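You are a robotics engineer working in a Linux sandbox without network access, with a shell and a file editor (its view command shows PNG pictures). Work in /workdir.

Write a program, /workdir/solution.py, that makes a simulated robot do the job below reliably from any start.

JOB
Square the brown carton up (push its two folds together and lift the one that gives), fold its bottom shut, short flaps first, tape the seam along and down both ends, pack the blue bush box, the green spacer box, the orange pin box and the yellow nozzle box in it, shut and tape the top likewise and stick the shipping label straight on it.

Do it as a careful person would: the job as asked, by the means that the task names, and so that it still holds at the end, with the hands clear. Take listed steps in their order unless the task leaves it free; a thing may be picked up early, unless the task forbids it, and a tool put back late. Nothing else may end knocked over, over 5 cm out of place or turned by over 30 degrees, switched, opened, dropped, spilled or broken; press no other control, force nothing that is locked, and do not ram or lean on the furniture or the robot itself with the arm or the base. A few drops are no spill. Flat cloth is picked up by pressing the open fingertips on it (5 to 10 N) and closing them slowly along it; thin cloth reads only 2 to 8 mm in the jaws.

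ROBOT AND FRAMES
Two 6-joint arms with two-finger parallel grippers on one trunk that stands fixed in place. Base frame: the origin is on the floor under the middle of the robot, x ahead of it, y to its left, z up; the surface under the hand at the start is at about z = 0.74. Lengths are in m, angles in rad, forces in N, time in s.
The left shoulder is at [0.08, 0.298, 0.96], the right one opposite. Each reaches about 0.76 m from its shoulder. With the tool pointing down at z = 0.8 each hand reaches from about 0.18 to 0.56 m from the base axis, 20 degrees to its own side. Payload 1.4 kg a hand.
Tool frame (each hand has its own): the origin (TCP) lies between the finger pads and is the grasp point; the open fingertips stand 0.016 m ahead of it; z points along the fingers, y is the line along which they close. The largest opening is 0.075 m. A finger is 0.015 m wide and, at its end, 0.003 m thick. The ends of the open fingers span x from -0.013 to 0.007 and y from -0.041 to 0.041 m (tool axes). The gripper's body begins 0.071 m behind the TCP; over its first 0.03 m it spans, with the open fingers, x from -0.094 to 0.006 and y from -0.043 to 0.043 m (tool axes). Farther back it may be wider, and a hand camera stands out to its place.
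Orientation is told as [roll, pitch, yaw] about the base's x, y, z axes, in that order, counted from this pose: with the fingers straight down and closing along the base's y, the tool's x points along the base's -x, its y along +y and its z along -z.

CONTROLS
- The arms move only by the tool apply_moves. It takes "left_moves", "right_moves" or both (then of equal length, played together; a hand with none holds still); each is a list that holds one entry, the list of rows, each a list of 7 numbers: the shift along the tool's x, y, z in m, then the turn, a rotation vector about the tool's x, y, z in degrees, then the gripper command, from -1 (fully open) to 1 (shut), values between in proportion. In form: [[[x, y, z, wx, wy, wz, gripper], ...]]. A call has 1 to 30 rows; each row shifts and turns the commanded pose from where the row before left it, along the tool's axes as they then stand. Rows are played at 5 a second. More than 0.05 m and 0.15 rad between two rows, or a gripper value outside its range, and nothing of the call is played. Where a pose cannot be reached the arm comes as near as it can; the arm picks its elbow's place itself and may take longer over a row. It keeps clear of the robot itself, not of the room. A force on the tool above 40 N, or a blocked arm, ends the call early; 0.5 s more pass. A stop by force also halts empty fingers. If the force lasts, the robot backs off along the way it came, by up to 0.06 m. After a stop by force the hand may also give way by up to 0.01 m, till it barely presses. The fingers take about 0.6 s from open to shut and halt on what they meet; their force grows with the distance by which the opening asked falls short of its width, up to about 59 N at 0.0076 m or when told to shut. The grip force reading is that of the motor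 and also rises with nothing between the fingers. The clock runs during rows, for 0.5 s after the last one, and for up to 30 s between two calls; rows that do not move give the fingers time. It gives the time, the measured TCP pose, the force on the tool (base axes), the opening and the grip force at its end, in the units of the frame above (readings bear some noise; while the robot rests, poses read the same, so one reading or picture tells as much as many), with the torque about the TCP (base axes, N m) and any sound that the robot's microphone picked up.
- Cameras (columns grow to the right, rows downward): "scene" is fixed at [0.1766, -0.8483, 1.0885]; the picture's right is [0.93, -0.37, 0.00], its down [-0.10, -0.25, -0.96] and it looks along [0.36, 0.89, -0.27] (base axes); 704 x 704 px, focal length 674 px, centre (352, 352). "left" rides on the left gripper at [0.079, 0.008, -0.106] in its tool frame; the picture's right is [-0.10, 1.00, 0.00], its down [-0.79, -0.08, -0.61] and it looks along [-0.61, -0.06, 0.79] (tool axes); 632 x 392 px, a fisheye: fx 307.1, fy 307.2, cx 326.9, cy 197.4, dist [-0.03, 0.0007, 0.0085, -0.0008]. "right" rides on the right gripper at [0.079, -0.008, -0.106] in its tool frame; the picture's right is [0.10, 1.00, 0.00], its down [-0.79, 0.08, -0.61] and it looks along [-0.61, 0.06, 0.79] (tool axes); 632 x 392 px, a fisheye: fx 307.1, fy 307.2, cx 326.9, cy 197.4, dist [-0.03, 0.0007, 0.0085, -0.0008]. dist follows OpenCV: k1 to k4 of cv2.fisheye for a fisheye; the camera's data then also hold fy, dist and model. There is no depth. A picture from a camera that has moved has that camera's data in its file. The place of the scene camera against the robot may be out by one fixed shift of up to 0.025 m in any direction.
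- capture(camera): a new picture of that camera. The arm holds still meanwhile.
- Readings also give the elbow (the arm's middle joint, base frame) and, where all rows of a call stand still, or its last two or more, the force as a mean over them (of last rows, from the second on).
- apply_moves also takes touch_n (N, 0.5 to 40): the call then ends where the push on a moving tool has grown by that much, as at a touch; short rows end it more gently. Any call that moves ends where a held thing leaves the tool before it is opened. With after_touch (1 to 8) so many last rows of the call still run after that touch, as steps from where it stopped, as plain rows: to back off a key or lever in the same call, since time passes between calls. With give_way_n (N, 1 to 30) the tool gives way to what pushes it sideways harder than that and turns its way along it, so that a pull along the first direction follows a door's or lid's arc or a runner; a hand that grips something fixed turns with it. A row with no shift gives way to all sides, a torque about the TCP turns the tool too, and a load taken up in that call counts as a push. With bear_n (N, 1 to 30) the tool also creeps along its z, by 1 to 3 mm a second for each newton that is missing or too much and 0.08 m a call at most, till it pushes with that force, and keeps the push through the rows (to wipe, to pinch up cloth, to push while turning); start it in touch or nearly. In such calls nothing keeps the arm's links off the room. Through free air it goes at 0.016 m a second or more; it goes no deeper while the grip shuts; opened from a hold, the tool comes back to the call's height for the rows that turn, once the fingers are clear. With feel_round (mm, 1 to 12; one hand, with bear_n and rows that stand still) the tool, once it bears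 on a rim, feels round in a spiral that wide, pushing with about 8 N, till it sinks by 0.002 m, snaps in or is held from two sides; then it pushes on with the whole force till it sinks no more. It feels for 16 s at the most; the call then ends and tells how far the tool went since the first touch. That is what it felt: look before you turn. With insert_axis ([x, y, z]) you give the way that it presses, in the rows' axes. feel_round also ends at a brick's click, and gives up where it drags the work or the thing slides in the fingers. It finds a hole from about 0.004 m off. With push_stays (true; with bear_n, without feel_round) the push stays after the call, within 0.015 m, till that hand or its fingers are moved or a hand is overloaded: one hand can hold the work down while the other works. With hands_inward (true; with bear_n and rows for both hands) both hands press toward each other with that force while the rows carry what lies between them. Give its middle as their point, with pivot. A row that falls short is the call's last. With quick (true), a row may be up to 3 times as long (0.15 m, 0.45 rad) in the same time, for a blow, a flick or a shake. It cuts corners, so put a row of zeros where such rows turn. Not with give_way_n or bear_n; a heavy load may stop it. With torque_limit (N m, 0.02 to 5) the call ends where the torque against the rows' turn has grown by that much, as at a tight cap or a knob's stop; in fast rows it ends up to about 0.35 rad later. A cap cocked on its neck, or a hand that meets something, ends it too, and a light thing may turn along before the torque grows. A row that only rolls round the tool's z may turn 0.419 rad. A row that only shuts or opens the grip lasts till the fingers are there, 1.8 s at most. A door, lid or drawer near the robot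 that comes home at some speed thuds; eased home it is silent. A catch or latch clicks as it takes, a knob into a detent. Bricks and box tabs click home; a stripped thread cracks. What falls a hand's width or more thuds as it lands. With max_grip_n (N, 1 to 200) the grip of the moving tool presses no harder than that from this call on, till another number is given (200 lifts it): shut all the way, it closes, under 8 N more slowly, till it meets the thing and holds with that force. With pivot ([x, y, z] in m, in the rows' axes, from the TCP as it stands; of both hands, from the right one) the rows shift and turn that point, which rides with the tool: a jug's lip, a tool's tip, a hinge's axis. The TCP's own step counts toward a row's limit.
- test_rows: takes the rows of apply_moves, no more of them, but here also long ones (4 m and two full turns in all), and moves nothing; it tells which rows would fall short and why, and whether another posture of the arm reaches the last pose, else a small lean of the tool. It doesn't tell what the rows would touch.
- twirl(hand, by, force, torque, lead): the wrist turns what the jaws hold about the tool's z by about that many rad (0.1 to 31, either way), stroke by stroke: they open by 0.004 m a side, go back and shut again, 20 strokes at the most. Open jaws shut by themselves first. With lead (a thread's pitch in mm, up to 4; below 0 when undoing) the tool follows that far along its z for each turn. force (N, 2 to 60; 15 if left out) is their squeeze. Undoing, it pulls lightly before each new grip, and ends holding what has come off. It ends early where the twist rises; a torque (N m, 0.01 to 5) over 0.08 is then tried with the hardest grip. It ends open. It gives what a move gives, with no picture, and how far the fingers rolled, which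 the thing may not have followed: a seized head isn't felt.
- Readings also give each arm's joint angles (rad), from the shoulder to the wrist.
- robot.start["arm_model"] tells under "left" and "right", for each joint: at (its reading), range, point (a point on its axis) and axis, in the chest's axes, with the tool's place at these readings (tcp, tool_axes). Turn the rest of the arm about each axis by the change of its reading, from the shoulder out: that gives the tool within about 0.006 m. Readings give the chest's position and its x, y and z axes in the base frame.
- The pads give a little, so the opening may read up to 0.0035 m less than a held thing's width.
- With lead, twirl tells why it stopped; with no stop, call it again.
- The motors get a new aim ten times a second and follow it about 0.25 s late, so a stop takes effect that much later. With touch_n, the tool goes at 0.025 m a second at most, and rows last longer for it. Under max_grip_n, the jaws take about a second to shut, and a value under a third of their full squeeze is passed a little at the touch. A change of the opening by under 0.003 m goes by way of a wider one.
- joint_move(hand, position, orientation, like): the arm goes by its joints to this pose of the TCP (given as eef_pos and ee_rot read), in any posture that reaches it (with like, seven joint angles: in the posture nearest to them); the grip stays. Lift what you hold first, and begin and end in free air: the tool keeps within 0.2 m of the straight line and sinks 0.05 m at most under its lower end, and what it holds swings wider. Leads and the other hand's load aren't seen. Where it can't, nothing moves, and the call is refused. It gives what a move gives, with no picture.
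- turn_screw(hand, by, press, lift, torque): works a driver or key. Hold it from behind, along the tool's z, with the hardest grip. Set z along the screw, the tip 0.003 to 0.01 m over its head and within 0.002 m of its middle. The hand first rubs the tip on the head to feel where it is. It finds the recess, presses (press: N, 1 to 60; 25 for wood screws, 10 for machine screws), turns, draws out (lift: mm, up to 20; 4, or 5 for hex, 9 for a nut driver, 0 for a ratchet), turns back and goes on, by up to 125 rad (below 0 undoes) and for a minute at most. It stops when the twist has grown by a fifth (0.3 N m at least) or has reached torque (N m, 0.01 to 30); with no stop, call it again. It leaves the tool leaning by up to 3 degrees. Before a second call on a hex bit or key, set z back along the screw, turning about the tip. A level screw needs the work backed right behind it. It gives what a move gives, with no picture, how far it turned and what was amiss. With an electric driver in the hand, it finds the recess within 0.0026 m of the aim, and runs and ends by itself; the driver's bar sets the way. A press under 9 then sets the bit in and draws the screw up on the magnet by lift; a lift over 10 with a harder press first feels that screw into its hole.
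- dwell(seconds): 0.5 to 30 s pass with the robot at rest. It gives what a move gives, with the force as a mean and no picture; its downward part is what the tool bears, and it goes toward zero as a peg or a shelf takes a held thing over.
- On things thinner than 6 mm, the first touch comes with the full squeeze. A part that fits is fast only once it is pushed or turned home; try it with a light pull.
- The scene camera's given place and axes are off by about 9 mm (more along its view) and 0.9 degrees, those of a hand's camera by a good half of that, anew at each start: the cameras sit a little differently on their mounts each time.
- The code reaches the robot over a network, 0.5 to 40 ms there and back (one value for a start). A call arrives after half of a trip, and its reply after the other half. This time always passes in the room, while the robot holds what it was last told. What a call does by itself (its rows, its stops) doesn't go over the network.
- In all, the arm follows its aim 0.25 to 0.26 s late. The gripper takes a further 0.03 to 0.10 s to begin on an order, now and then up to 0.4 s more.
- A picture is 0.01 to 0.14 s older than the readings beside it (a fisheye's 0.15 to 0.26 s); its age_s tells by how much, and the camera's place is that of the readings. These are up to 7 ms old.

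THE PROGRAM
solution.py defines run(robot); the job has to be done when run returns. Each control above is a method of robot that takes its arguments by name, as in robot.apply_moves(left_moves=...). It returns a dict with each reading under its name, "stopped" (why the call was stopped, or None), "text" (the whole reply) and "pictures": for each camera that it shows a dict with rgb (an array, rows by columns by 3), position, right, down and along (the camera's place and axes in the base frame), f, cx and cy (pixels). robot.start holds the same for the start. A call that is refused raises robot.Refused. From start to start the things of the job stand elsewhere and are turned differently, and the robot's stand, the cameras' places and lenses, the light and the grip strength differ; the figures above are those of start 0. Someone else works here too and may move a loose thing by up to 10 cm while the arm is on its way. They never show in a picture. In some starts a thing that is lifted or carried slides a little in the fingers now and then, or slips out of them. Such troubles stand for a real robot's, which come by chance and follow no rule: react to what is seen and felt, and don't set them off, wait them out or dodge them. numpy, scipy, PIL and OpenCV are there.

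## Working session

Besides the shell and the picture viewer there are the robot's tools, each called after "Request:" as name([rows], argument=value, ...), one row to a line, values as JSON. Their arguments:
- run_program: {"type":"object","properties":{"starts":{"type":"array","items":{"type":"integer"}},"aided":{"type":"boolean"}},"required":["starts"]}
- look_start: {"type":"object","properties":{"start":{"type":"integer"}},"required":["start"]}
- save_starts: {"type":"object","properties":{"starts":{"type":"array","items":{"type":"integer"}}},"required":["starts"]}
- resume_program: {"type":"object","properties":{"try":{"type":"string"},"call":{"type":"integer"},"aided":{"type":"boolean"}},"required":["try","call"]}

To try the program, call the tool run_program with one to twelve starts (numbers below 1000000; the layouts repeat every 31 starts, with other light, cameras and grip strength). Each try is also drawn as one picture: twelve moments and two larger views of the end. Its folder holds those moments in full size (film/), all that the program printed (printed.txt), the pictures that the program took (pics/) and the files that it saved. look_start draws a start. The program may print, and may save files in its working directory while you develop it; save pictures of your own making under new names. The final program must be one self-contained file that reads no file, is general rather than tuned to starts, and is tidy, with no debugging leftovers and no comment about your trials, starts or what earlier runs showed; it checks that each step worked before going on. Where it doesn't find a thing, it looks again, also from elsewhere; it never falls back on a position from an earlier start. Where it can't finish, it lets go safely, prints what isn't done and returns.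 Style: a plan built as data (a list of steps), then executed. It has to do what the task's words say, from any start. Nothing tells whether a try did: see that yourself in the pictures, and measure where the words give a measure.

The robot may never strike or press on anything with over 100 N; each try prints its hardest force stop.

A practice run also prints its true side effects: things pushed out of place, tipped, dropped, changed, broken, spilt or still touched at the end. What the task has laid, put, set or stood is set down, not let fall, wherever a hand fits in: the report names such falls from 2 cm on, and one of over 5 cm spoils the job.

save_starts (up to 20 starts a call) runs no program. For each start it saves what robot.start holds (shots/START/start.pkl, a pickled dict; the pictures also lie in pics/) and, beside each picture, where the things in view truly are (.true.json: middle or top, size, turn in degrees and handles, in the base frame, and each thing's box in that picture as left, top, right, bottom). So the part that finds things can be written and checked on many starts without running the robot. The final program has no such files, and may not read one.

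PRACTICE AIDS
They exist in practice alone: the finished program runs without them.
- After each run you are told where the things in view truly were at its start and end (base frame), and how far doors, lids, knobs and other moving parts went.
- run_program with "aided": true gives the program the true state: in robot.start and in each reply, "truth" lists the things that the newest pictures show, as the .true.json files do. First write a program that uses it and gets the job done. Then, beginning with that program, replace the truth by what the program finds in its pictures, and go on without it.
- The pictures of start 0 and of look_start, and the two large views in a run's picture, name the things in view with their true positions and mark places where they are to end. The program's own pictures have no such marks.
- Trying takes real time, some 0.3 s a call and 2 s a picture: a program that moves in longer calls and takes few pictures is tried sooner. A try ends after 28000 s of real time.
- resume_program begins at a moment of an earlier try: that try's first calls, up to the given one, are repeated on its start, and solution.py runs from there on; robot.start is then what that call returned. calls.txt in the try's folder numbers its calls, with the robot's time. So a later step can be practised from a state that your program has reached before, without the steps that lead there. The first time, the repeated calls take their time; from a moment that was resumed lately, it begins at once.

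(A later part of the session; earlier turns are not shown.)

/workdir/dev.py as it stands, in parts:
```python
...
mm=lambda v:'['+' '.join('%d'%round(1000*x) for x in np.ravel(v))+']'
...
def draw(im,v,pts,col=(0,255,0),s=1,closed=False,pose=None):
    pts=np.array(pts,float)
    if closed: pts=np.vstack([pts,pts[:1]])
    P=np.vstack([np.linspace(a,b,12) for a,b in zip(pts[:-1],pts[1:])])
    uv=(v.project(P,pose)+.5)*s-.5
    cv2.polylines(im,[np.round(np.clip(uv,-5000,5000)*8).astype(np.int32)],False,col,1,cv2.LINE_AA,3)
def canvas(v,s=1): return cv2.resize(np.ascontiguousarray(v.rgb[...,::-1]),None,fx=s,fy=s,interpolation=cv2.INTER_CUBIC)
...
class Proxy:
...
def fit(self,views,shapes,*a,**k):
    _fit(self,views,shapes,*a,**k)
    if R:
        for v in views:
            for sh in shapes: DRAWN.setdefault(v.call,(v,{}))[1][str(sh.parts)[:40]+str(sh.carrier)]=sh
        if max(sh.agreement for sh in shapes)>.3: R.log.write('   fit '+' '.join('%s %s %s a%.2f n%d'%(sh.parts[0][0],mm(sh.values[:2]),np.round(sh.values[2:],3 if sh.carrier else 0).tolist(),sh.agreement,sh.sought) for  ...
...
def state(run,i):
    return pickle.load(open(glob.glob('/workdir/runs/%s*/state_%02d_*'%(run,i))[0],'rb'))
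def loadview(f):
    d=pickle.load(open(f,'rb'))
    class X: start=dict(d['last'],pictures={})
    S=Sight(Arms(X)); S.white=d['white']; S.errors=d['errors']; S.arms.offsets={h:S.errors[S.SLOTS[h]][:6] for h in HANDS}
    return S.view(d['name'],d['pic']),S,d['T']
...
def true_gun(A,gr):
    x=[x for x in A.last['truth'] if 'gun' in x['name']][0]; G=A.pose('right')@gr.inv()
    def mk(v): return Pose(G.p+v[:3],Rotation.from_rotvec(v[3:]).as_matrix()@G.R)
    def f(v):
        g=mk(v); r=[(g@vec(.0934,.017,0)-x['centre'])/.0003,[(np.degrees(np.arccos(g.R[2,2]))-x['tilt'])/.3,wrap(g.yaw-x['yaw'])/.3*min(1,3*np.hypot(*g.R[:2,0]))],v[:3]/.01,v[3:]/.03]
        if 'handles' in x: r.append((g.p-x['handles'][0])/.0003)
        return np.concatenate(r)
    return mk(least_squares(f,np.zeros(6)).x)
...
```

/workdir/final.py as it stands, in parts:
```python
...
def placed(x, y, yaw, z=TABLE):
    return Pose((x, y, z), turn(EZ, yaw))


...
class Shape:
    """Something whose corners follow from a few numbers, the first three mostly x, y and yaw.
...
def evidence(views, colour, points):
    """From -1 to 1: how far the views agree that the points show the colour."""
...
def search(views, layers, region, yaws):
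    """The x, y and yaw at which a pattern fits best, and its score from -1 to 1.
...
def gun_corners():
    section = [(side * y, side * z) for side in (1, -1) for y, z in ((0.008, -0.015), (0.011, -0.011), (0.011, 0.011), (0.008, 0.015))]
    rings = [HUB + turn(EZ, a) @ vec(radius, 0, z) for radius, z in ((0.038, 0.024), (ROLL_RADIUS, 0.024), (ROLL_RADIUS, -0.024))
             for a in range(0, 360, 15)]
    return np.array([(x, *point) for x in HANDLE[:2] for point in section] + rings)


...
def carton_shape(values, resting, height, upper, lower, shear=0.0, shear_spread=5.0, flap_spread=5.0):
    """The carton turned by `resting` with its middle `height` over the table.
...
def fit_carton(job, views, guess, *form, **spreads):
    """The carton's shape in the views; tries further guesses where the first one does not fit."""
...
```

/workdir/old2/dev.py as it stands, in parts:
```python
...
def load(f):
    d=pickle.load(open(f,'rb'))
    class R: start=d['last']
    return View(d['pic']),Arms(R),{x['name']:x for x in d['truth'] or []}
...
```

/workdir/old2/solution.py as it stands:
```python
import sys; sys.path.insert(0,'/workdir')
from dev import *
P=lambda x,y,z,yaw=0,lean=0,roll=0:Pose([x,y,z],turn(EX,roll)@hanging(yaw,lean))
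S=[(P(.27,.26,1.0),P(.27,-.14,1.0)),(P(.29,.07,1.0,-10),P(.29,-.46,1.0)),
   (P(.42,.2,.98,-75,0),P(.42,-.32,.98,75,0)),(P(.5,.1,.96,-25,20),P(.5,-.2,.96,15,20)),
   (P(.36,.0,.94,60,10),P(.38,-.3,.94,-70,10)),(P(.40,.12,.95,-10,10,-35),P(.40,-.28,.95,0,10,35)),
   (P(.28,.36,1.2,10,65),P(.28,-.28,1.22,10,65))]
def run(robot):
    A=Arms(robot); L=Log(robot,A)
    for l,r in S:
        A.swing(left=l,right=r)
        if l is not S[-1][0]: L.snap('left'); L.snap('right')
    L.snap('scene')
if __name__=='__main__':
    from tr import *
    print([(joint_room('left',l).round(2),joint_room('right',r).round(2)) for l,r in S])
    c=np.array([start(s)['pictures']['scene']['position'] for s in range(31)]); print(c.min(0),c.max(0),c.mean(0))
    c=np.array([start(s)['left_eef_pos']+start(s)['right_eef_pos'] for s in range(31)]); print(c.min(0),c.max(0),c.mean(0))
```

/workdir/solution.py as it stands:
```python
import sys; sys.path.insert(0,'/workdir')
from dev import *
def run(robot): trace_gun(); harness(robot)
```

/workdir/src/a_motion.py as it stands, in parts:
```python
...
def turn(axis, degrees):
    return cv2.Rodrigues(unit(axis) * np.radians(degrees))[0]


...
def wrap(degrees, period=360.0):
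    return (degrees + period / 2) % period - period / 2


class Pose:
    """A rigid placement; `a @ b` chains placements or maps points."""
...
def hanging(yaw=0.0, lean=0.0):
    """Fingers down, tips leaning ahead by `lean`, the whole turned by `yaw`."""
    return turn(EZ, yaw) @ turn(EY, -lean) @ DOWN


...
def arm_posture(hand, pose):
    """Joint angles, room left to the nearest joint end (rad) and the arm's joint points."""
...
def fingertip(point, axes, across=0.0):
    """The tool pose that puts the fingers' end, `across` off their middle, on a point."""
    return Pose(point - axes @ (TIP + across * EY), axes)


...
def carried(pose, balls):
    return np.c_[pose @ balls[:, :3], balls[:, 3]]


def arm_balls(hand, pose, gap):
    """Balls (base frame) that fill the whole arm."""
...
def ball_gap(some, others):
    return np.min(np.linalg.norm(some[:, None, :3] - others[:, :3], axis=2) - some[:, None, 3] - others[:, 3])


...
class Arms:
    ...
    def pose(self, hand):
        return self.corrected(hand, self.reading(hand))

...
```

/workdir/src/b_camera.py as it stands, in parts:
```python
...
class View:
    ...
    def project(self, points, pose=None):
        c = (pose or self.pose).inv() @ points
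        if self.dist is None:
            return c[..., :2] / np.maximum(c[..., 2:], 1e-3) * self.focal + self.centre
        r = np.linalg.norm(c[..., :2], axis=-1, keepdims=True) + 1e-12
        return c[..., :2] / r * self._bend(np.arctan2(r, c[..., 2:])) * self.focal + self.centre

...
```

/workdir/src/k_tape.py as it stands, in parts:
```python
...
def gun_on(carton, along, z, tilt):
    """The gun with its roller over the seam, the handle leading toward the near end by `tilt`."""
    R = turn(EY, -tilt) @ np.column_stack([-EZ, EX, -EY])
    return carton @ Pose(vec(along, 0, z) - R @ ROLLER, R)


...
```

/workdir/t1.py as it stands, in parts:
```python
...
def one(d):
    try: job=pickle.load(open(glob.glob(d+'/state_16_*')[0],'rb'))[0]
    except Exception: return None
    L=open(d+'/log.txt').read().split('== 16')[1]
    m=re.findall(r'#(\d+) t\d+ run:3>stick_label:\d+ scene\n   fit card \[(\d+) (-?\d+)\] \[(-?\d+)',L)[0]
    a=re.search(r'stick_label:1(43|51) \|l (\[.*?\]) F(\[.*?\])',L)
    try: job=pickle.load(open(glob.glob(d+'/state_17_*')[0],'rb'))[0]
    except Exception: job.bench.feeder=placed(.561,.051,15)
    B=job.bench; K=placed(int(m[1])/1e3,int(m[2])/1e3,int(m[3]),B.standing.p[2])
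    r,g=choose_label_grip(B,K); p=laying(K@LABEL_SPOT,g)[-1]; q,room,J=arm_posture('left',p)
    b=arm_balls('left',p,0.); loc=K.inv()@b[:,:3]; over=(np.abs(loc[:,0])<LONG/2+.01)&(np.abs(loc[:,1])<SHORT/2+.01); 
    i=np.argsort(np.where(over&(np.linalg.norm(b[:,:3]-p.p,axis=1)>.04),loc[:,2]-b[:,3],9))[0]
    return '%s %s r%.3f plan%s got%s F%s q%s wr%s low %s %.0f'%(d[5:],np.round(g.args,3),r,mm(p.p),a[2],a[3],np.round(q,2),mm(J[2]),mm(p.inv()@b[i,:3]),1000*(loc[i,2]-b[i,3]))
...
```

```bash
cd /workdir && cat > t4.py <<'EOF'
import sys,json,re,glob
for d in sorted(sum([glob.glob('runs/%s*'%r) for r in sys.argv[1:]],[])):
    L=open(d+'/log.txt').read().split('\n'); cur=[]; G={int(l.split()[0]):l for l in open(d+'/gun.txt')}
    for l in L:
        if l.startswith('=='): st=int(l.split()[1])
        if re.search(r'lay_strip:2(8[3-9]|9\d)>roll_tape',l): cur.append(l)
        elif cur:
            o='';p=''
            for i,l in enumerate(cur):
                g=G[int(l.split()[0][1:])]; m=re.search(r'r\[(.*?)\] true\[(.*?)\]',g)
                if not m: continue
                r=list(map(int,m[1].split())); t=list(map(int,m[2].split()))
                if i==0: y0=r[1]
                o+='%s%d'%(' *'[i>=4 and i%2==0 and i<len(cur)-3],r[1]-t[1]); p+='%s%d'%(' *'[i>=4 and i%2==0 and i<len(cur)-3],r[1]-y0)
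            print(d.split('start')[1],st,o,'  |',p)
            cur=[]
EOF
python3 t4.py 109; grep 'lay_strip:283' runs/109_start1009/log.txt | sed -n 23,44p | sed 's/ t[0-9]* lay.*|r//; s/ w2.*//' | tr '\n' ' '
cat > t2.py <<'EOF'
import sys,json,re; sys.path.insert(0,'/workdir')
from dev import *
for d in ('109_start1009','109_start177'):
  for st in (6,14):
    B=state(d,st)[0].bench; K=B.standing
    hold = K @ fingertip(vec(0.03, 0.055, 2 * BOARD), hanging(-45, 37)); LB=arm_balls('left',hold,0.)
    for al,z,t in ((-END,-.01,55),(-END,-.035,55),(-END,-.05,52)):
        g=gun_on(K,al,z,t); b=carried(g,GUN_BALLS); p=g@TAPING_GRIP; RB=arm_balls('right',p,.022)
        print(d,st,z,np.round(arm_posture('right',p)[0],2),'gun-left',mm([ball_gap(b,LB),ball_gap(RB,LB)]),'gun-own',mm([ball_gap(b,RB[-20:])]),'handle',mm(g@vec(-.06,0,0)))
EOF
python3 t2.py
```

```text
1006 6  -10 -12 -12 -10*-10 -10*-11 -7*-11 -8*-10 -9*-10 -9*-9 -8*-10 -6*-10 -8 -7 -8   |  0 -1 -1 -2*2 0*-4 1*-3 -1*-1 -2*1 -1*0 -2*0 -2*0 0 2 -2
1006 14  -15 -15 -16 -15*-14 -12*-14 -12*-13 -11*-12 -10*-11 -8*-10 -6*-7 -5*-6 -4 -5 -5   |  0 -1 1 0*6 1*-1 2*-1 0*2 0*0 1*0 2*1 1*1 -1 3 1
1009 6  -3 -3 -2 -3*-1 0*-1 0*0 2*5 7*7 7*6 8*8 8*9 9 8 4   |  0 0 -2 -1*3 1*-5 -1*-4 -2*3 0*0 -1*1 -1*0 -1*1 0 0 -1
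1009 14  5 5 5 6*5 6*5 7*6 10*8 9*12 12*15 16*18 19*19 20 19 19   |  0 -4 -5 -3*-1 -2*-4 -1*-3 -2*-2 -4*-3 -6*-7 -5*-6 -6*-6 1 2 -3
1009 14  6 4 5 5*4 6*5 7*8 9*11 11*14 16*15 17*17 18*19 20 21 18   |  0 -1 -2 0*1 0*-3 -1*0 -3*-2 -1*0 -2*-5 -3*-3 -3*-4 2 3 0
1009 14  5 5 5 4*4 4*4 7*7 7*7 10*7 10*10 10*12 13*14 14 16 14   |  0 -2 -1 -2*0 0*-1 -2*-3 -2*-2 -1*-3 -1*-3 -5*-5 -4*-3 1 4 -1
1040 6  3 2 3 2*4 6*5 6*8 9*9 10*8 10*12 13*12 15*12 14 13 13   |  0 -1 -1 0*2 2*-4 1*3 0*1 -1*1 1*2 0*1 1*0 -1 3 1
1040 14  4 1 3 4*3 4*3 5*7 7*10 11*9 11*11 13*13 16*16 17 17 15   |  0 -3 -1 -2*0 -1*-3 -2*-2 -2*-1 -1*-4 -6*-5 -3*-4 -4*-4 2 2 -2
1040 14  2 1 2 2*3 3*2 3*4 6*8 8*8 10*11 12*13 14*15 16 17 15   |  0 -2 -1 0*3 0*-2 0*-1 0*0 -2*-1 -1*-2 -1*-2 -4*-3 2 4 0
1040 14  2 2 3 2*2 3*3 4*6 6*8 9*10 12*10 12*13 14*16 15 14 14   |  0 -1 0 -1*2 1*-2 -1*1 -1*-1 -1*0 0*-5 -4*-2 -2*-2 2 3 1
177 6  11 10 9 10*9 10*10 11*13 14*12 15*13 15*13 15*12 15*13 17 15 14   |  0 -4 -1 -3*-6 -2*-10 -3*2 -3*0 -4*-1 -2*-3 -3*-4 -3*-1 -3 -2 -1
177 6  8 8 8 8*8 8*7 9*8 10*9 11*8 11*8 11*9 12*8 12 12 11   |  0 -3 -2 -1*-5 -2*-6 0*1 -4*-3 -3*-1 -2*0 -1*-1 0*-2 -2 -2 -2
177 14  10 8 8 7*9 8*7 10*8 10*12 13*12 17*17 21*19 22*22 25 24 24   |  0 -1 -1 -2*-4 1*-7 0*3 0*4 -2*0 0*1 1*-1 0*-1 1 0 -1
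177 14  9 8 8 8*8 10*6 10*6 9*8 10*10 13*12 14*14 15*14 16 17 16   |  0 -2 0 0*-6 -1*-9 0*4 -2*1 -1*0 0*0 0*1 0*-2 -2 2 -1
177 14  9 9 9 9*7 10*7 9*7 10*10 13*12 14*14 17*17 18*18 21 22 21   |  0 -3 0 -1*-5 0*-6 1*2 -2*1 1*0 -1*-1 -1*0 0*1 -1 3 0
177 14  9 8 8 8*8 8*8 9*11 12*12 14*15 17*16 18*20 22*23 25 25 26   |  0 0 -1 -2*-6 0*-6 1*4 1*4 0*-1 -1*2 2*0 0*-1 -1 2 2
182 6  -9 -11 -10 -9*-8 -8*-8 -8*-9 -7*-8 -6*-10 -7*-8 -7*-7 -6*-8 -5 -5 -6   |  0 -4 -3 -3*-1 1*-6 -2*-2 -2*-1 -2*-4 -4*-1 -1*1 -2*-2 -3 -1 0
182 14  2 2 3 3*2 4*3 4*3 6*8 8*9 12*10 12*13 15*15 16 16 15   |  0 -2 -3 -1*2 0*-2 0*-2 -4*-2 -1*-1 -2*-2 -1*0 -2*-2 -3 1 -2
185 6  2 3 3 3*4 6*4 5*5 6*3 6*4 6*3 7*4 6*7 8 9 7   |  0 -1 -1 -1*2 1*-4 0*0 -1*2 -1*-1 -1*0 -1*-1 -2*0 -1 3 -1
185 14  0 1 0 0*1 2*1 3*3 5*4 7*8 9*8 12*10 12*10 12 14 11   |  0 -2 -2 -2*5 0*-2 0*-1 -2*-2 -2*-2 -2*-1 1*0 -1*-6 -3 0 1
#589 [189 -23 1027] F[1 -1 -5] #590 [146 -5 1009] F[0 0 -2] #591 [139 -2 966] F[0 0 -1] #592 [152 -6 964] F[-2 1 -3] #593 [165 -12 964] F[-5 3 -3] #594 [162 -12 964] F[-1 0 -7] #595 [165 -13 965] F[-7 2 -1] #596 [160 -10 971] F[0 -1 -2] #597 [166 -14 970] F[-7 3 -4] #598 [159 -11 960] F[0 -1 -3] #599 [167 -13 958] F[-8 3 -3] #600 [161 -13 952] F[0 0 -7] #601 [168 -14 953] F[-8 3 -3] #602 [161 -13 944] F[0 -3 -3] #603 [168 -14 946] F[-8 2 -4] #604 [164 -12 941] F[0 -1 -3] #605 [172 -14 941] F[-7 4 -3] #606 [169 -13 939] F[1 -2 -4] #607 [176 -14 937] F[-7 2 1] #608 [160 -7 939] F[1 -2 -2] #609 [216 -38 1030] F[0 0 -4] #610 [231 -50 1124] F[-1 1 -5] 109_start1009 6 -0.01 [ 1.55 -0.5   2.66 -0.45  2.2  -0.89] gun-left [107 111] gun-own [95] handle [115 43 1110]
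109_start1009 6 -0.035 [ 1.55 -0.44  2.74 -0.59  2.2  -0.89] gun-left [107 123] gun-own [95] handle [115 43 1085]
109_start1009 6 -0.05 [ 1.51 -0.45  2.76 -0.6   2.15 -0.84] gun-left [102 129] gun-own [95] handle [124 38 1081]
109_start1009 14 -0.01 [ 1.66 -0.34  2.99 -0.93  2.26 -0.88] gun-left [108 178] gun-own [95] handle [89 15 1026]
109_start1009 14 -0.035 [ 1.66 -0.12  3.04 -1.2   2.26 -0.88] gun-left [107 192] gun-own [95] handle [89 15 1001]
109_start1009 14 -0.05 [ 1.61 -0.1   3.06 -1.24  2.21 -0.83] gun-left [102 194] gun-own [95] handle [99 10 997]
109_start177 6 -0.01 [ 1.35 -0.32  2.56 -0.56  1.92 -0.93] gun-left [87 94] gun-own [95] handle [153 77 1110]
109_start177 6 -0.035 [ 1.35 -0.25  2.63 -0.7   1.92 -0.93] gun-left [88 106] gun-own [95] handle [153 77 1085]
109_start177 6 -0.05 [ 1.31 -0.25  2.65 -0.71  1.88 -0.88] gun-left [89 113] gun-own [95] handle [162 73 1081]
109_start177 14 -0.01 [ 1.41  0.01  2.75 -1.06  2.02 -0.91] gun-left [96 127] gun-own [95] handle [147 81 1026]
109_start177 14 -0.035 [ 1.41  0.14  2.78 -1.23  2.02 -0.91] gun-left [106 133] gun-own [95] handle [147 81 1001]
109_start177 14 -0.05 [ 1.37  0.16  2.79 -1.25  1.98 -0.87] gun-left [102 137] gun-own [95] handle [156 76 997]
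```

```bash
cd /workdir && cat gs5.py; grep -n -A32 '^def find_carton' src/*.py | cut -d- -f3-; grep -n -A22 '^def carton_shape\|^def standing_shape' src/d_things.py | cut -d- -f2-; grep -n -A16 '^def is_held_shut' src/j_flaps.py | cut -d- -f2-; grep -n 'seen_grip.*left' runs/109_start177/log.txt | sed -n 5,6p; python3 mont.py 2 800 runs/109_start177/o64[6-9]* runs/109_start177/o66[23]*
```

```text
import sys,re; sys.path.insert(0,'/workdir')
from dev import *
from multiprocessing import Pool
def one(d):
    out=[];E=[]
    L=open(d+'/log.txt').read().split('\n'); grip=TAPING_GRIP
    for i,l in enumerate(L):
        m=re.match(r'#(\d+) t\d+ lay_strip:\d+>seen_grip:\d+ scene',l)
        if m:
            n=int(m.group(1)); second='roll_tape' in L[i-2]
            try: v,S,T=loadview(d+'/v%03d.pkl'%n); vl=loadview(d+'/v%03d.pkl'%(n-1))[0]
            except Exception: continue
            A=S.arms; A.last['truth']=list(T.values()); c=T.get('brown carton')
            try: g=true_gun(A,TAPING_GRIP)
            except Exception as e: continue
            S.look=lambda *a:[vl,v]
            class J: sight=S
            grip=seen_grip(J,grip if second else TAPING_GRIP)
            b=A.pose('right')@grip.inv(); e=b.inv()@(g@ROLLER)-ROLLER; E.append(e)
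            out.append('%s%s%s'%('T' if c['centre'][2]<.82 else 'B','2' if second else '1',mm(e[[0,2]])))
    return (d[14:].replace('start','')+' '+' '.join(out) if out else ''),E
if __name__=='__main__':
    EE=[]
    for o,E in Pool(4).map(one,sorted(sum([glob.glob('/workdir/runs/%s*'%a) for a in sys.argv[1:]],[]))):
        if o: print(o); EE+=E
    print(mm(np.mean(EE,0)),mm(np.std(EE,0)))
src/i_carton.py:98:def find_carton(job, *guesses, **looking):
    """Find the standing carton and the angles of its upper flaps, which are expected as last seen or as in one of the guesses."""
    bench = job.bench
    lower, height = (SHUT, HALF_SHUT) if bench.bottom_down else (OPEN, HALF_TUBE)

    def with_flaps(views, angles):
        spread = 5 if angles is SHUT else np.where(np.abs(angles) < 12, 5, 20)
        return fit_carton(job, views, bench.standing, np.eye(3), height, angles, lower, bench.shear, 8.0, spread)

    def fit(views):
        shapes = (with_flaps(views, angles) for angles in guesses or [bench.flaps])
        return first_good(((shape.agreement, shape) for shape in shapes), 0.65 if SHUT in guesses else 1)[1]

    shape = locate_carton(job, vec(*bench.standing.p[:2], TABLE + height + 0.02), fit, **looking)
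    if not shape:
        raise Failed("the carton does not stand as it should")
    bench.standing, bench.shear, bench.flaps = shape.place.moved((height + HINGE) * EZ), shape.values[3], shape.values[4:8]


def find_resting(job, guess, form, **looking):
    shear = {"shear_spread": 20} if form[2] is OPEN else {}
    return locate_carton(job, vec(*guess.p[:2], TABLE + form[1] + 0.02), lambda views: fit_carton(job, views, guess, *form, **shear),
                         **looking)


def slide_flat(job):
    """With a fingertip of each hand on it, slide the flat carton to where both can reach its folds."""
    arms, bench = job.arms, job.bench
    goal = flat_of(bench.squaring)

    def on_flat(hand, place, style, z=0.01):
        lean, (x, y) = style
        return place @ fingertip(vec(x, y * SIDE[hand], z), hanging(bearing(hand, goal.p) - goal.toward(bench.flat, 0.5).yaw, lean))
147:def carton_shape(values, resting, height, upper, lower, shear=0.0, shear_spread=5.0, flap_spread=5.0):
    """The carton turned by `resting` with its middle `height` over the table.

    Its numbers are x, y, yaw, the shear and the angles of the four upper and the four lower flaps."""
    def build(v):
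        return (placed(*v[:3]) @ Pose(height * EZ, resting)) @ carton_corners(v[3], v[4:8], v[8:])

    spread = (*LOOSE, shear_spread, *np.broadcast_to(flap_spread, 4), 2, 2, 2, 2)
    return Shape(build, [("card", quads(0, 12))], (*values, shear, *upper, *lower), spread)
179:def is_held_shut(job):
    job.bench.stand(job.bench.standing, SHUT)
    find_carton(job, SHUT, SPRUNG[-1], step_back=1, free=("right",))
    return min(job.bench.flaps[1::2]) > 75


def press_long_flaps(job):
    """Press down both long flaps, which have been folded before, with the open left hand."""
    arms, bench = job.arms, job.bench
    job.travel("left", straddle(bench.standing, FLAP * cos(min(bench.flaps[1::2])) + 0.04), OPENING)
    find_carton(job, free=("right",))
    heights = np.arange(0.014, FLAP * cos(min(bench.flaps[1::2])) + 0.03, 0.012)[::-1]
    if arms.follow([{"left": straddle(bench.standing, z)} for z in heights], speed=0.08):
        return False
    arms.bear("left", straddle(bench.standing), -14 * EZ)
    return is_held_shut(job)

765:#648 t986 lay_strip:272>seen_grip:240 left
780:#662 t999 lay_strip:274>seen_grip:240 left
```

View /workdir/m.png

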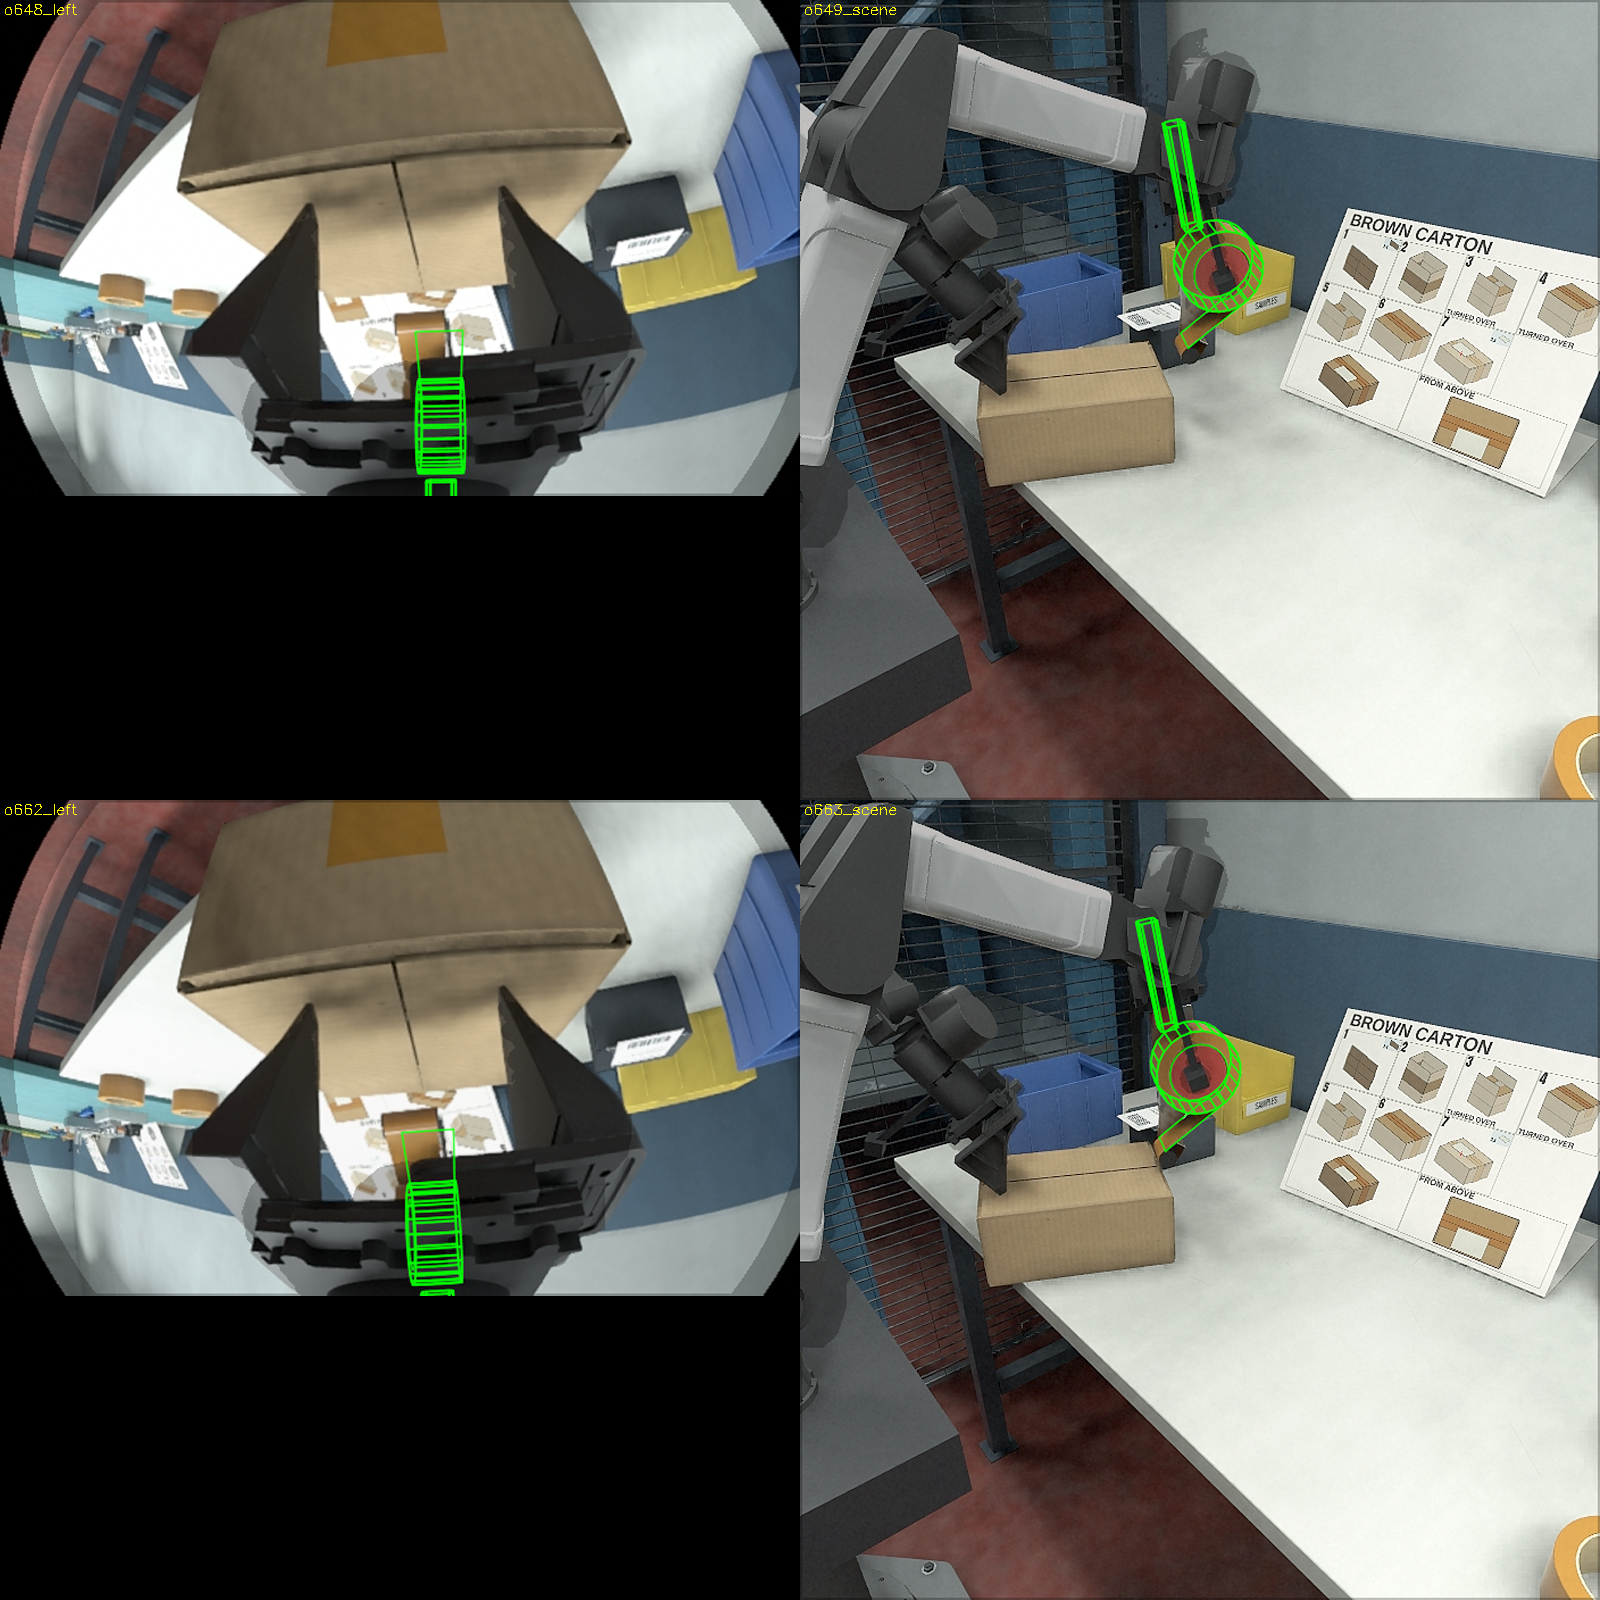

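```bash
cd /workdir && grep -n -A14 '^def fit_carton' src/*.py | cut -d- -f3-; cat > gs6.py <<'EOF'
import sys,re; sys.path.insert(0,'/workdir')
from dev import *
from multiprocessing import Pool
def fitted(S,views,grip,spread,keep,extra=()):
    def slid(v): return Pose(R=turn(EY, v[3])) @ grip.inv() @ Pose(v[:3],turn(EZ,v[4]))
    corners = np.vstack([gun_corners(), FREE_TAPE])
    parts = [(colour, faces + [(-4, -3, -2, -1)] * (colour == "tape")) for colour, faces in GUN_PARTS]
    shape = Shape(lambda v: slid(v) @ corners, parts, (0,)*5, spread, "right")
    for v in views: v.play=np.zeros(6)
    S.fit(views, [shape,*extra], (30, 15, 6, 3))
    return slid(shape.values*keep).inv() if shape.agreement > 0.4 else grip
def aside(view,gun):
    across=np.arange(-.06,.0601,.001)
    pts=gun@np.array([[(x,y,z) for z in across] for x,y,_ in np.linspace(ROLLER,vec(.215,-.02,0),6)])
    prof=evidence([view],'tape',pts).mean(0)*1.3
    k=np.r_[[-1]*8,[1]*49,[-1]*8]/65
    sc=ndimage.correlate1d(prof,k,mode='constant'); i=np.argmax(sc)
    return across[i],sc[i]
def one(d):
    E=[]; L=open(d+'/log.txt').read().split('\n'); K=None
    for i,l in enumerate(L):
        if l.startswith('=='): st=int(l.split()[1])
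        m=re.match(r'   fit card \[(\d+) (-?\d+)\] \[(-?\d+)',l)
        m=re.match(r'#(\d+) t\d+ lay_strip:\d+>seen_grip:\d+ scene',l)
        if m:
            n=int(m.group(1)); second='roll_tape' in L[i-2]
            if sum(e[1]==st for e in E)>1: continue
            try: v,S,T=loadview(d+'/v%03d.pkl'%n); vl,_,T2=loadview(d+'/v%03d.pkl'%(n-1)); B=pickle.load(open(glob.glob(d+'/state_%02d_*'%st)[0],'rb'))[0].bench
            except Exception: continue
            T={**T2,**T}; A=S.arms; A.last['truth']=list(T.values()); K=B.standing
            try: g=true_gun(A,TAPING_GRIP); w='bottom' if st==6 else 'top'; c=(vec(*T['brown carton front %s flap'%w]['centre'])+T['brown carton back %s flap'%w]['centre'])/2; KT=placed(*c[:2],K.yaw+wrap(T['brown carton']['yaw']-K.yaw,180),K.p[2])
            except Exception as e: continue
            t=KT.inv()@g@ROLLER; P=A.pose('right'); f=lambda gr,K=K:t-K.inv()@P@gr.inv()@ROLLER; V=[vl,v]; r=[f(TAPING_GRIP)]
            r.append(f(fitted(S,V,TAPING_GRIP,(.01,1e-5,.001,6,1e-3),1)))
            gA=fitted(S,V,TAPING_GRIP,(.01,.008,.001,6,2),1); r.append(f(gA))
            gB=fitted(S,[v],TAPING_GRIP,(.01,.008,.001,1,2),1); vl.play=np.zeros(6); S.aim(vl); z,sc=aside(vl,P@gB.inv()); r.append(f((gB.inv()@Pose(z*EZ)).inv()))
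            lower, height = (SHUT, HALF_SHUT) if B.bottom_down else (OPEN, HALF_TUBE)
            sh=fit_carton(type('J',(),{'sight':S,'bench':B}),V,K,np.eye(3),height,SHUT,lower,B.shear); K2=placed(*sh.values[:3],K.p[2])
            z,sc=aside(vl,P@gB.inv()); r.append(f((gB.inv()@Pose(z*EZ)).inv(),K2))
            E.append((d[14:].replace('start',''),st,second,r,sc))
    return E
if __name__=='__main__':
    E=sum(Pool(6).map(one,sorted(sum([glob.glob('/workdir/runs/%s*'%a) for a in sys.argv[1:]],[]))),[])
    for st in (6,14):
      for sec in (0,1):
        X=np.array([e[3] for e in E if e[1]==st and e[2]==sec]); print(st,sec,len(X),' | '.join('%s±%s y%s'%(mm(X[:,k].mean(0)),mm(X[:,k].std(0)),mm([X[:,k,1].min(),X[:,k,1].max()])) for k in range(X.shape[1])))
    print(np.sort([e[4] for e in E])[:12],np.median([e[4] for e in E]))
EOF
time python3 gs6.py 103 106 108 109
```

```text
src/i_carton.py:72:def fit_carton(job, views, guess, *form, **spreads):
    """The carton's shape in the views; tries further guesses where the first one does not fit."""
    shifts = [(r * cos(a), r * sin(a), 0) for r in (0.045, 0.09) for a in range(0, 360, 60)]
    best = None
    for change in [(0, 0, 0), (0, 0, 20), (0, 0, -20)] + shifts:
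        shape = carton_shape(vec(*guess.p[:2], guess.yaw) + change, *form, **spreads)
        job.sight.fit(views, [shape], (40, 20, 10, 5, 3))
        if best is None or shape.agreement > best.agreement:
            best = shape
        if best.agreement > 0.7:
            break
    return best


def locate_carton(job, target, fit, step_back=0, free=HANDS, views=None):
6 0 34 [-1 4 -4]±[2 5 2] y[-3 17] | [-2 2 0]±[2 3 1] y[-4 8] | [2 2 0]±[2 3 1] y[-3 8] | [2 4 -1]±[2 6 1] y[-9 15] | [2 2 -1]±[2 4 1] y[-5 8]
6 1 34 [2 1 -4]±[2 5 2] y[-9 13] | [1 0 1]±[2 3 1] y[-7 5] | [2 0 0]±[2 3 1] y[-7 5] | [2 0 -1]±[2 5 1] y[-13 10] | [2 0 -1]±[2 3 1] y[-7 5]
14 0 34 [-2 2 -4]±[3 7 2] y[-7 24] | [-2 -3 0]±[3 5 1] y[-13 6] | [1 -1 -1]±[2 4 1] y[-11 7] | [2 3 -1]±[2 6 1] y[-15 15] | [2 0 -1]±[2 4 1] y[-12 8]
14 1 34 [1 0 -4]±[2 7 2] y[-7 23] | [0 -3 0]±[2 4 1] y[-10 7] | [2 -3 0]±[2 4 1] y[-13 6] | [2 1 -1]±[2 5 1] y[-16 12] | [2 -2 -1]±[2 4 1] y[-12 4]
[0.391 0.403 0.408 0.437 0.446 0.447 0.46  0.469 0.489 0.49  0.493 0.494] 0.6183544
real	0m48.810s
user	1m34.589s
sys	0m0.796s
```

```bash
cd /workdir && python3 - <<'EOF'
s=open('gs6.py').read()
s=s.replace("            E.append((d[14:].replace('start',''),st,second,r,sc))","""            im=canvas(vl,2); im[cv2.resize(vl.hidden.astype(np.uint8),None,fx=2,fy=2)>0]//=2
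            draw(im,vl,[K2@(t+y*EY) for y in (-.024,.024)],s=2); draw(im,vl,K2@np.array([(x,0,.005) for x in (.07,.12)]),(0,0,255),s=2); draw(im,vl,[P@gB.inv()@(ROLLER+(z+y)*EZ-.015*EX) for y in (-.024,.024)],(255,0,0),s=2)
            im=cv2.getRectSubPix(im,(220,170),tuple(map(float,vl.project(K2@vec(.13,0,.02))*2))); cv2.putText(im,'%s %d %d %s'%(d[18:].replace('start',''),st,second,mm([x[1] for x in r[1:]])),(2,12),0,.42,(255,0,0))
            E.append((d[14:].replace('start',''),st,second,r,sc,im))""")
s+="""    E.sort(key=lambda e:-abs(e[3][4][1])); I=[e[5] for e in E[:24]+E[-8:]]; cv2.imwrite('m.png',np.vstack([np.hstack(I[i:i+8]) for i in range(0,32,8)]))
"""
open('gs6.py','w').write(s)
EOF
python3 gs6.py 103 106 108 109 >/dev/null
```

```text
(no output)
```

View /workdir/m.png

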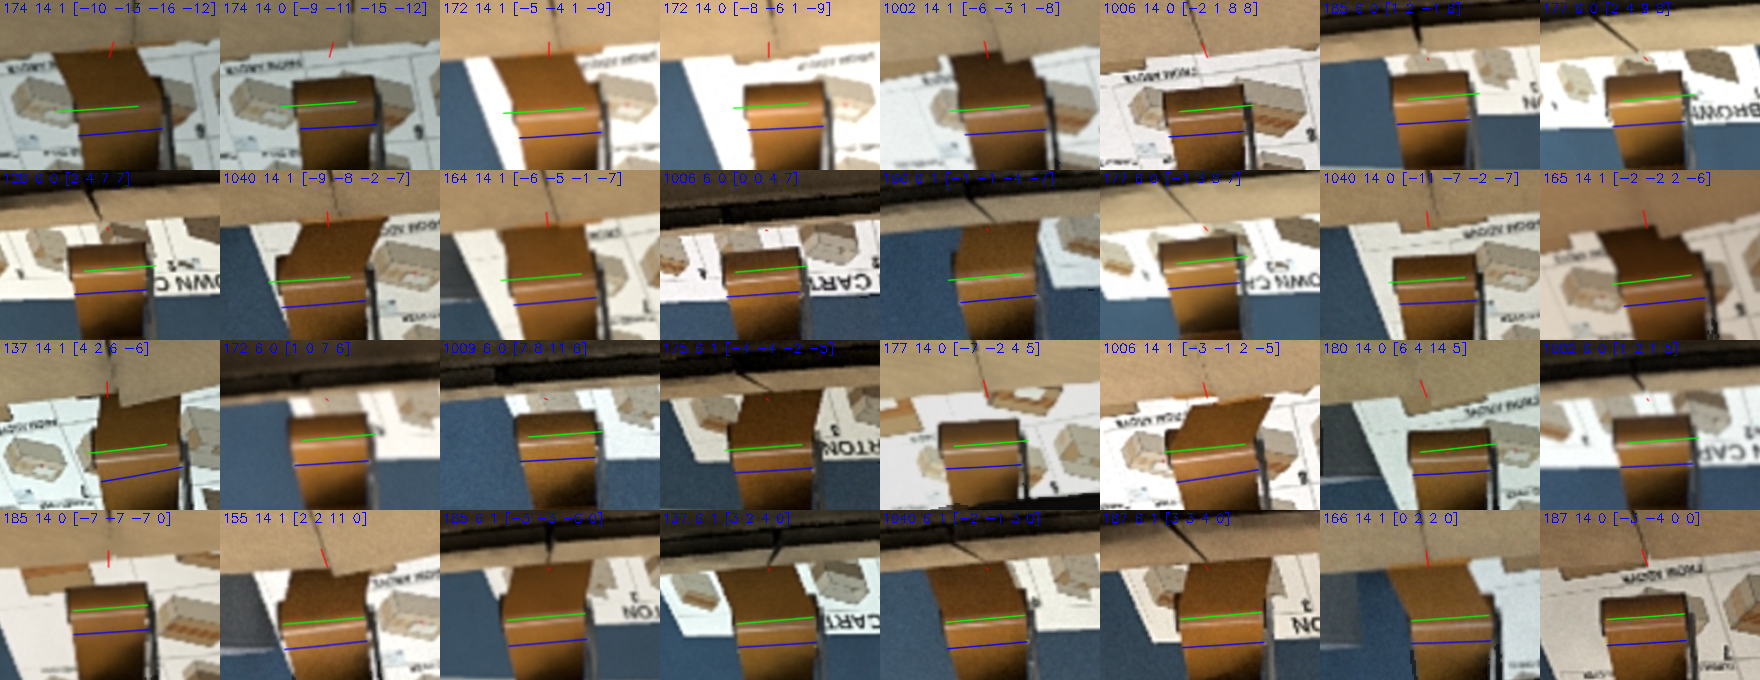

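```bash
cd /workdir && python3 - <<'EOF'
s=open('gs6.py').read()
s=s.replace("            im=canvas(vl,2);","""            r.pop(3)
            sh=carton_shape((*K.p[:2],K.yaw),np.eye(3),height,SHUT,lower,B.shear); S.ARM_PLAY=S.ARM_PLAY*float(os.environ.get('PL',1)); vl.play=np.zeros(6); S.fit([vl] if os.environ.get('ONE') else V,[sh],(25,12,6,3)); K2=placed(*sh.values[:3],K.p[2])
            z,sc=aside(vl,P@gB.inv()); r.append(f((gB.inv()@Pose(z*EZ)).inv(),K2))
            im=canvas(vl,2);""")
open('gs6.py','w').write(s)
EOF
PL=4 python3 gs6.py 103 106 108 109 | sed 's/ \[.*| / /'; ONE=1 python3 gs6.py 103 106 108 109 | sed 's/ \[.*| / /'
```

```text
6 0 34 [0 -3 -1]±[1 6 1] y[-12 7]
6 1 34 [1 -3 -1]±[2 5 1] y[-12 6]
14 0 34 [0 -1 -1]±[2 5 1] y[-13 7]
14 1 34 [1 -3 -1]±[3 4 1] y[-11 5]
[0.416 0.435 0.438 0.444 0.462 0.467 0.472 0.483 0.492 0.499 0.501 0.502] 0.6310347
6 0 34 [3 2 -1]±[2 18 1] y[-41 60]
6 1 34 [3 1 -1]±[2 18 1] y[-26 57]
14 0 34 [2 -3 -1]±[2 5 1] y[-14 6]
14 1 34 [2 -4 -1]±[2 4 1] y[-13 5]
[0.386 0.406 0.436 0.441 0.446 0.46  0.467 0.479 0.488 0.494 0.494 0.495] 0.61714745
```

View /workdir/m.png

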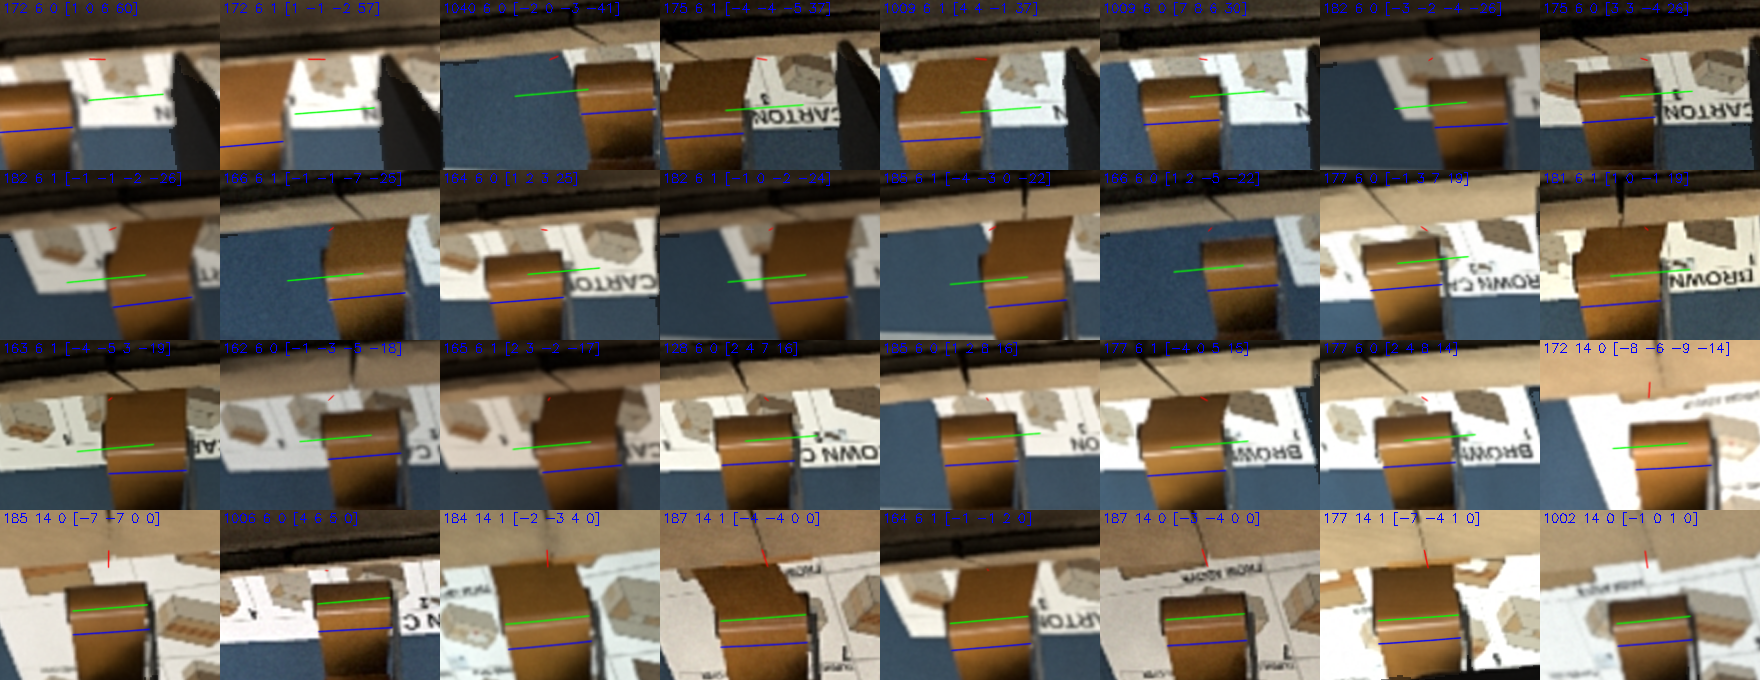

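```bash
cd /workdir && python3 - <<'EOF'
s=open('gs6.py').read()
s=s.replace("            im=canvas(vl,2);","""            r.pop(); r.pop(0); del S.ARM_PLAY
            sh=carton_shape((*K.p[:2],K.yaw),np.eye(3),height,SHUT,lower,B.shear); gC=fitted(S,V,TAPING_GRIP,(.01,.008,.001,6,2),1,[sh]); K2=placed(*sh.values[:3],K.p[2]); r.append(f(gC,K2))
            r.append(f(fitted(S,V,TAPING_GRIP,(.01,.008,.008,6,2),1)))
            r.append((r[2]+r[4])/2)
            im=canvas(vl,2);""").replace("if sum(e[1]==st for e in E)>1: continue","")
s=s.replace("'%s±%s y%s'%(mm(X[:,k].mean(0)),mm(X[:,k].std(0)),","'%s±%.1f y%s'%(mm(X[:,k].mean(0)),1000*X[:,k,1].std(),")
s=s.replace("        m=re.match(r'   fit card \\[(\\d+) (-?\\d+)\\] \\[(-?\\d+)',l)\n","        m=re.match(r'   fit card \\[(\\d+) (-?\\d+)\\] \\[(-?\\d+)',l)\n        if m: KK=[int(x) for x in m.groups()]\n").replace("K=B.standing\n","K=B.standing if sum(e[1]==st for e in E)<2 else placed(KK[0]/1e3,KK[1]/1e3,KK[2],B.standing.p[2])\n")
s+="""    for e in sorted(E,key=lambda e:-np.abs(np.array(e[3])[:,1]).max())[:14]: print(e[:3],mm(np.array(e[3])[:,1]))
"""
open('gs6.py','w').write(s)
EOF
python3 gs6.py 102 103 106 108 109
```

```text
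6 0 47 [-2 2 0]±3.2 y[-4 9] | [2 3 0]±2.8 y[-3 8] | [2 2 -1]±3.9 y[-5 8] | [-2 0 1]±3.8 y[-10 7] | [2 1 0]±3.5 y[-7 8] | [2 1 -1]±2.8 y[-5 7]
6 1 47 [1 0 0]±3.3 y[-7 6] | [2 0 0]±2.9 y[-7 6] | [2 0 -1]±3.0 y[-7 6] | [-1 -1 1]±2.9 y[-6 4] | [2 -1 0]±3.6 y[-11 6] | [2 -1 0]±2.3 y[-6 4]
14 0 56 [-2 -3 0]±5.0 y[-15 7] | [1 -1 0]±4.2 y[-11 10] | [2 0 -1]±4.3 y[-12 9] | [0 -2 -1]±4.4 y[-12 6] | [1 -1 -1]±4.5 y[-14 10] | [2 0 -1]±3.9 y[-13 9]
14 1 56 [0 -4 1]±4.3 y[-14 7] | [2 -3 0]±3.6 y[-13 6] | [2 -2 -1]±3.6 y[-12 5] | [1 -4 0]±3.5 y[-13 2] | [2 -2 0]±3.8 y[-15 7] | [2 -2 0]±3.1 y[-14 4]
[0.398 0.402 0.412 0.417 0.425 0.426 0.432 0.445 0.445 0.456 0.471 0.475] 0.6185647
('106_174', 14, True) [-10 -13 -12 -13 -15 -14]
('109_177', 14, False) [-15 -4 3 -7 0 1]
('106_174', 14, False) [-9 -11 -12 -12 -14 -13]
('109_177', 14, True) [-14 -3 -4 -4 -3 -3]
('109_177', 14, True) [-13 -2 -2 -2 -1 -1]
('109_177', 14, False) [-13 -1 1 -7 1 1]
('103_162', 14, False) [-13 -10 -1 -1 -10 -6]
('109_177', 14, False) [-12 -2 2 2 -1 0]
('106_174', 6, True) [-1 -2 -1 -1 -11 -6]
('108_1040', 14, False) [-11 -8 -6 -9 -8 -7]
('109_1040', 14, True) [-9 -7 -9 -11 -7 -8]
('108_1040', 14, False) [-11 -7 -7 -9 -8 -7]
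('103_172', 14, False) [-8 -6 -9 -11 -6 -7]
('109_1040', 14, False) [-10 -9 -5 -10 -9 -7]
```

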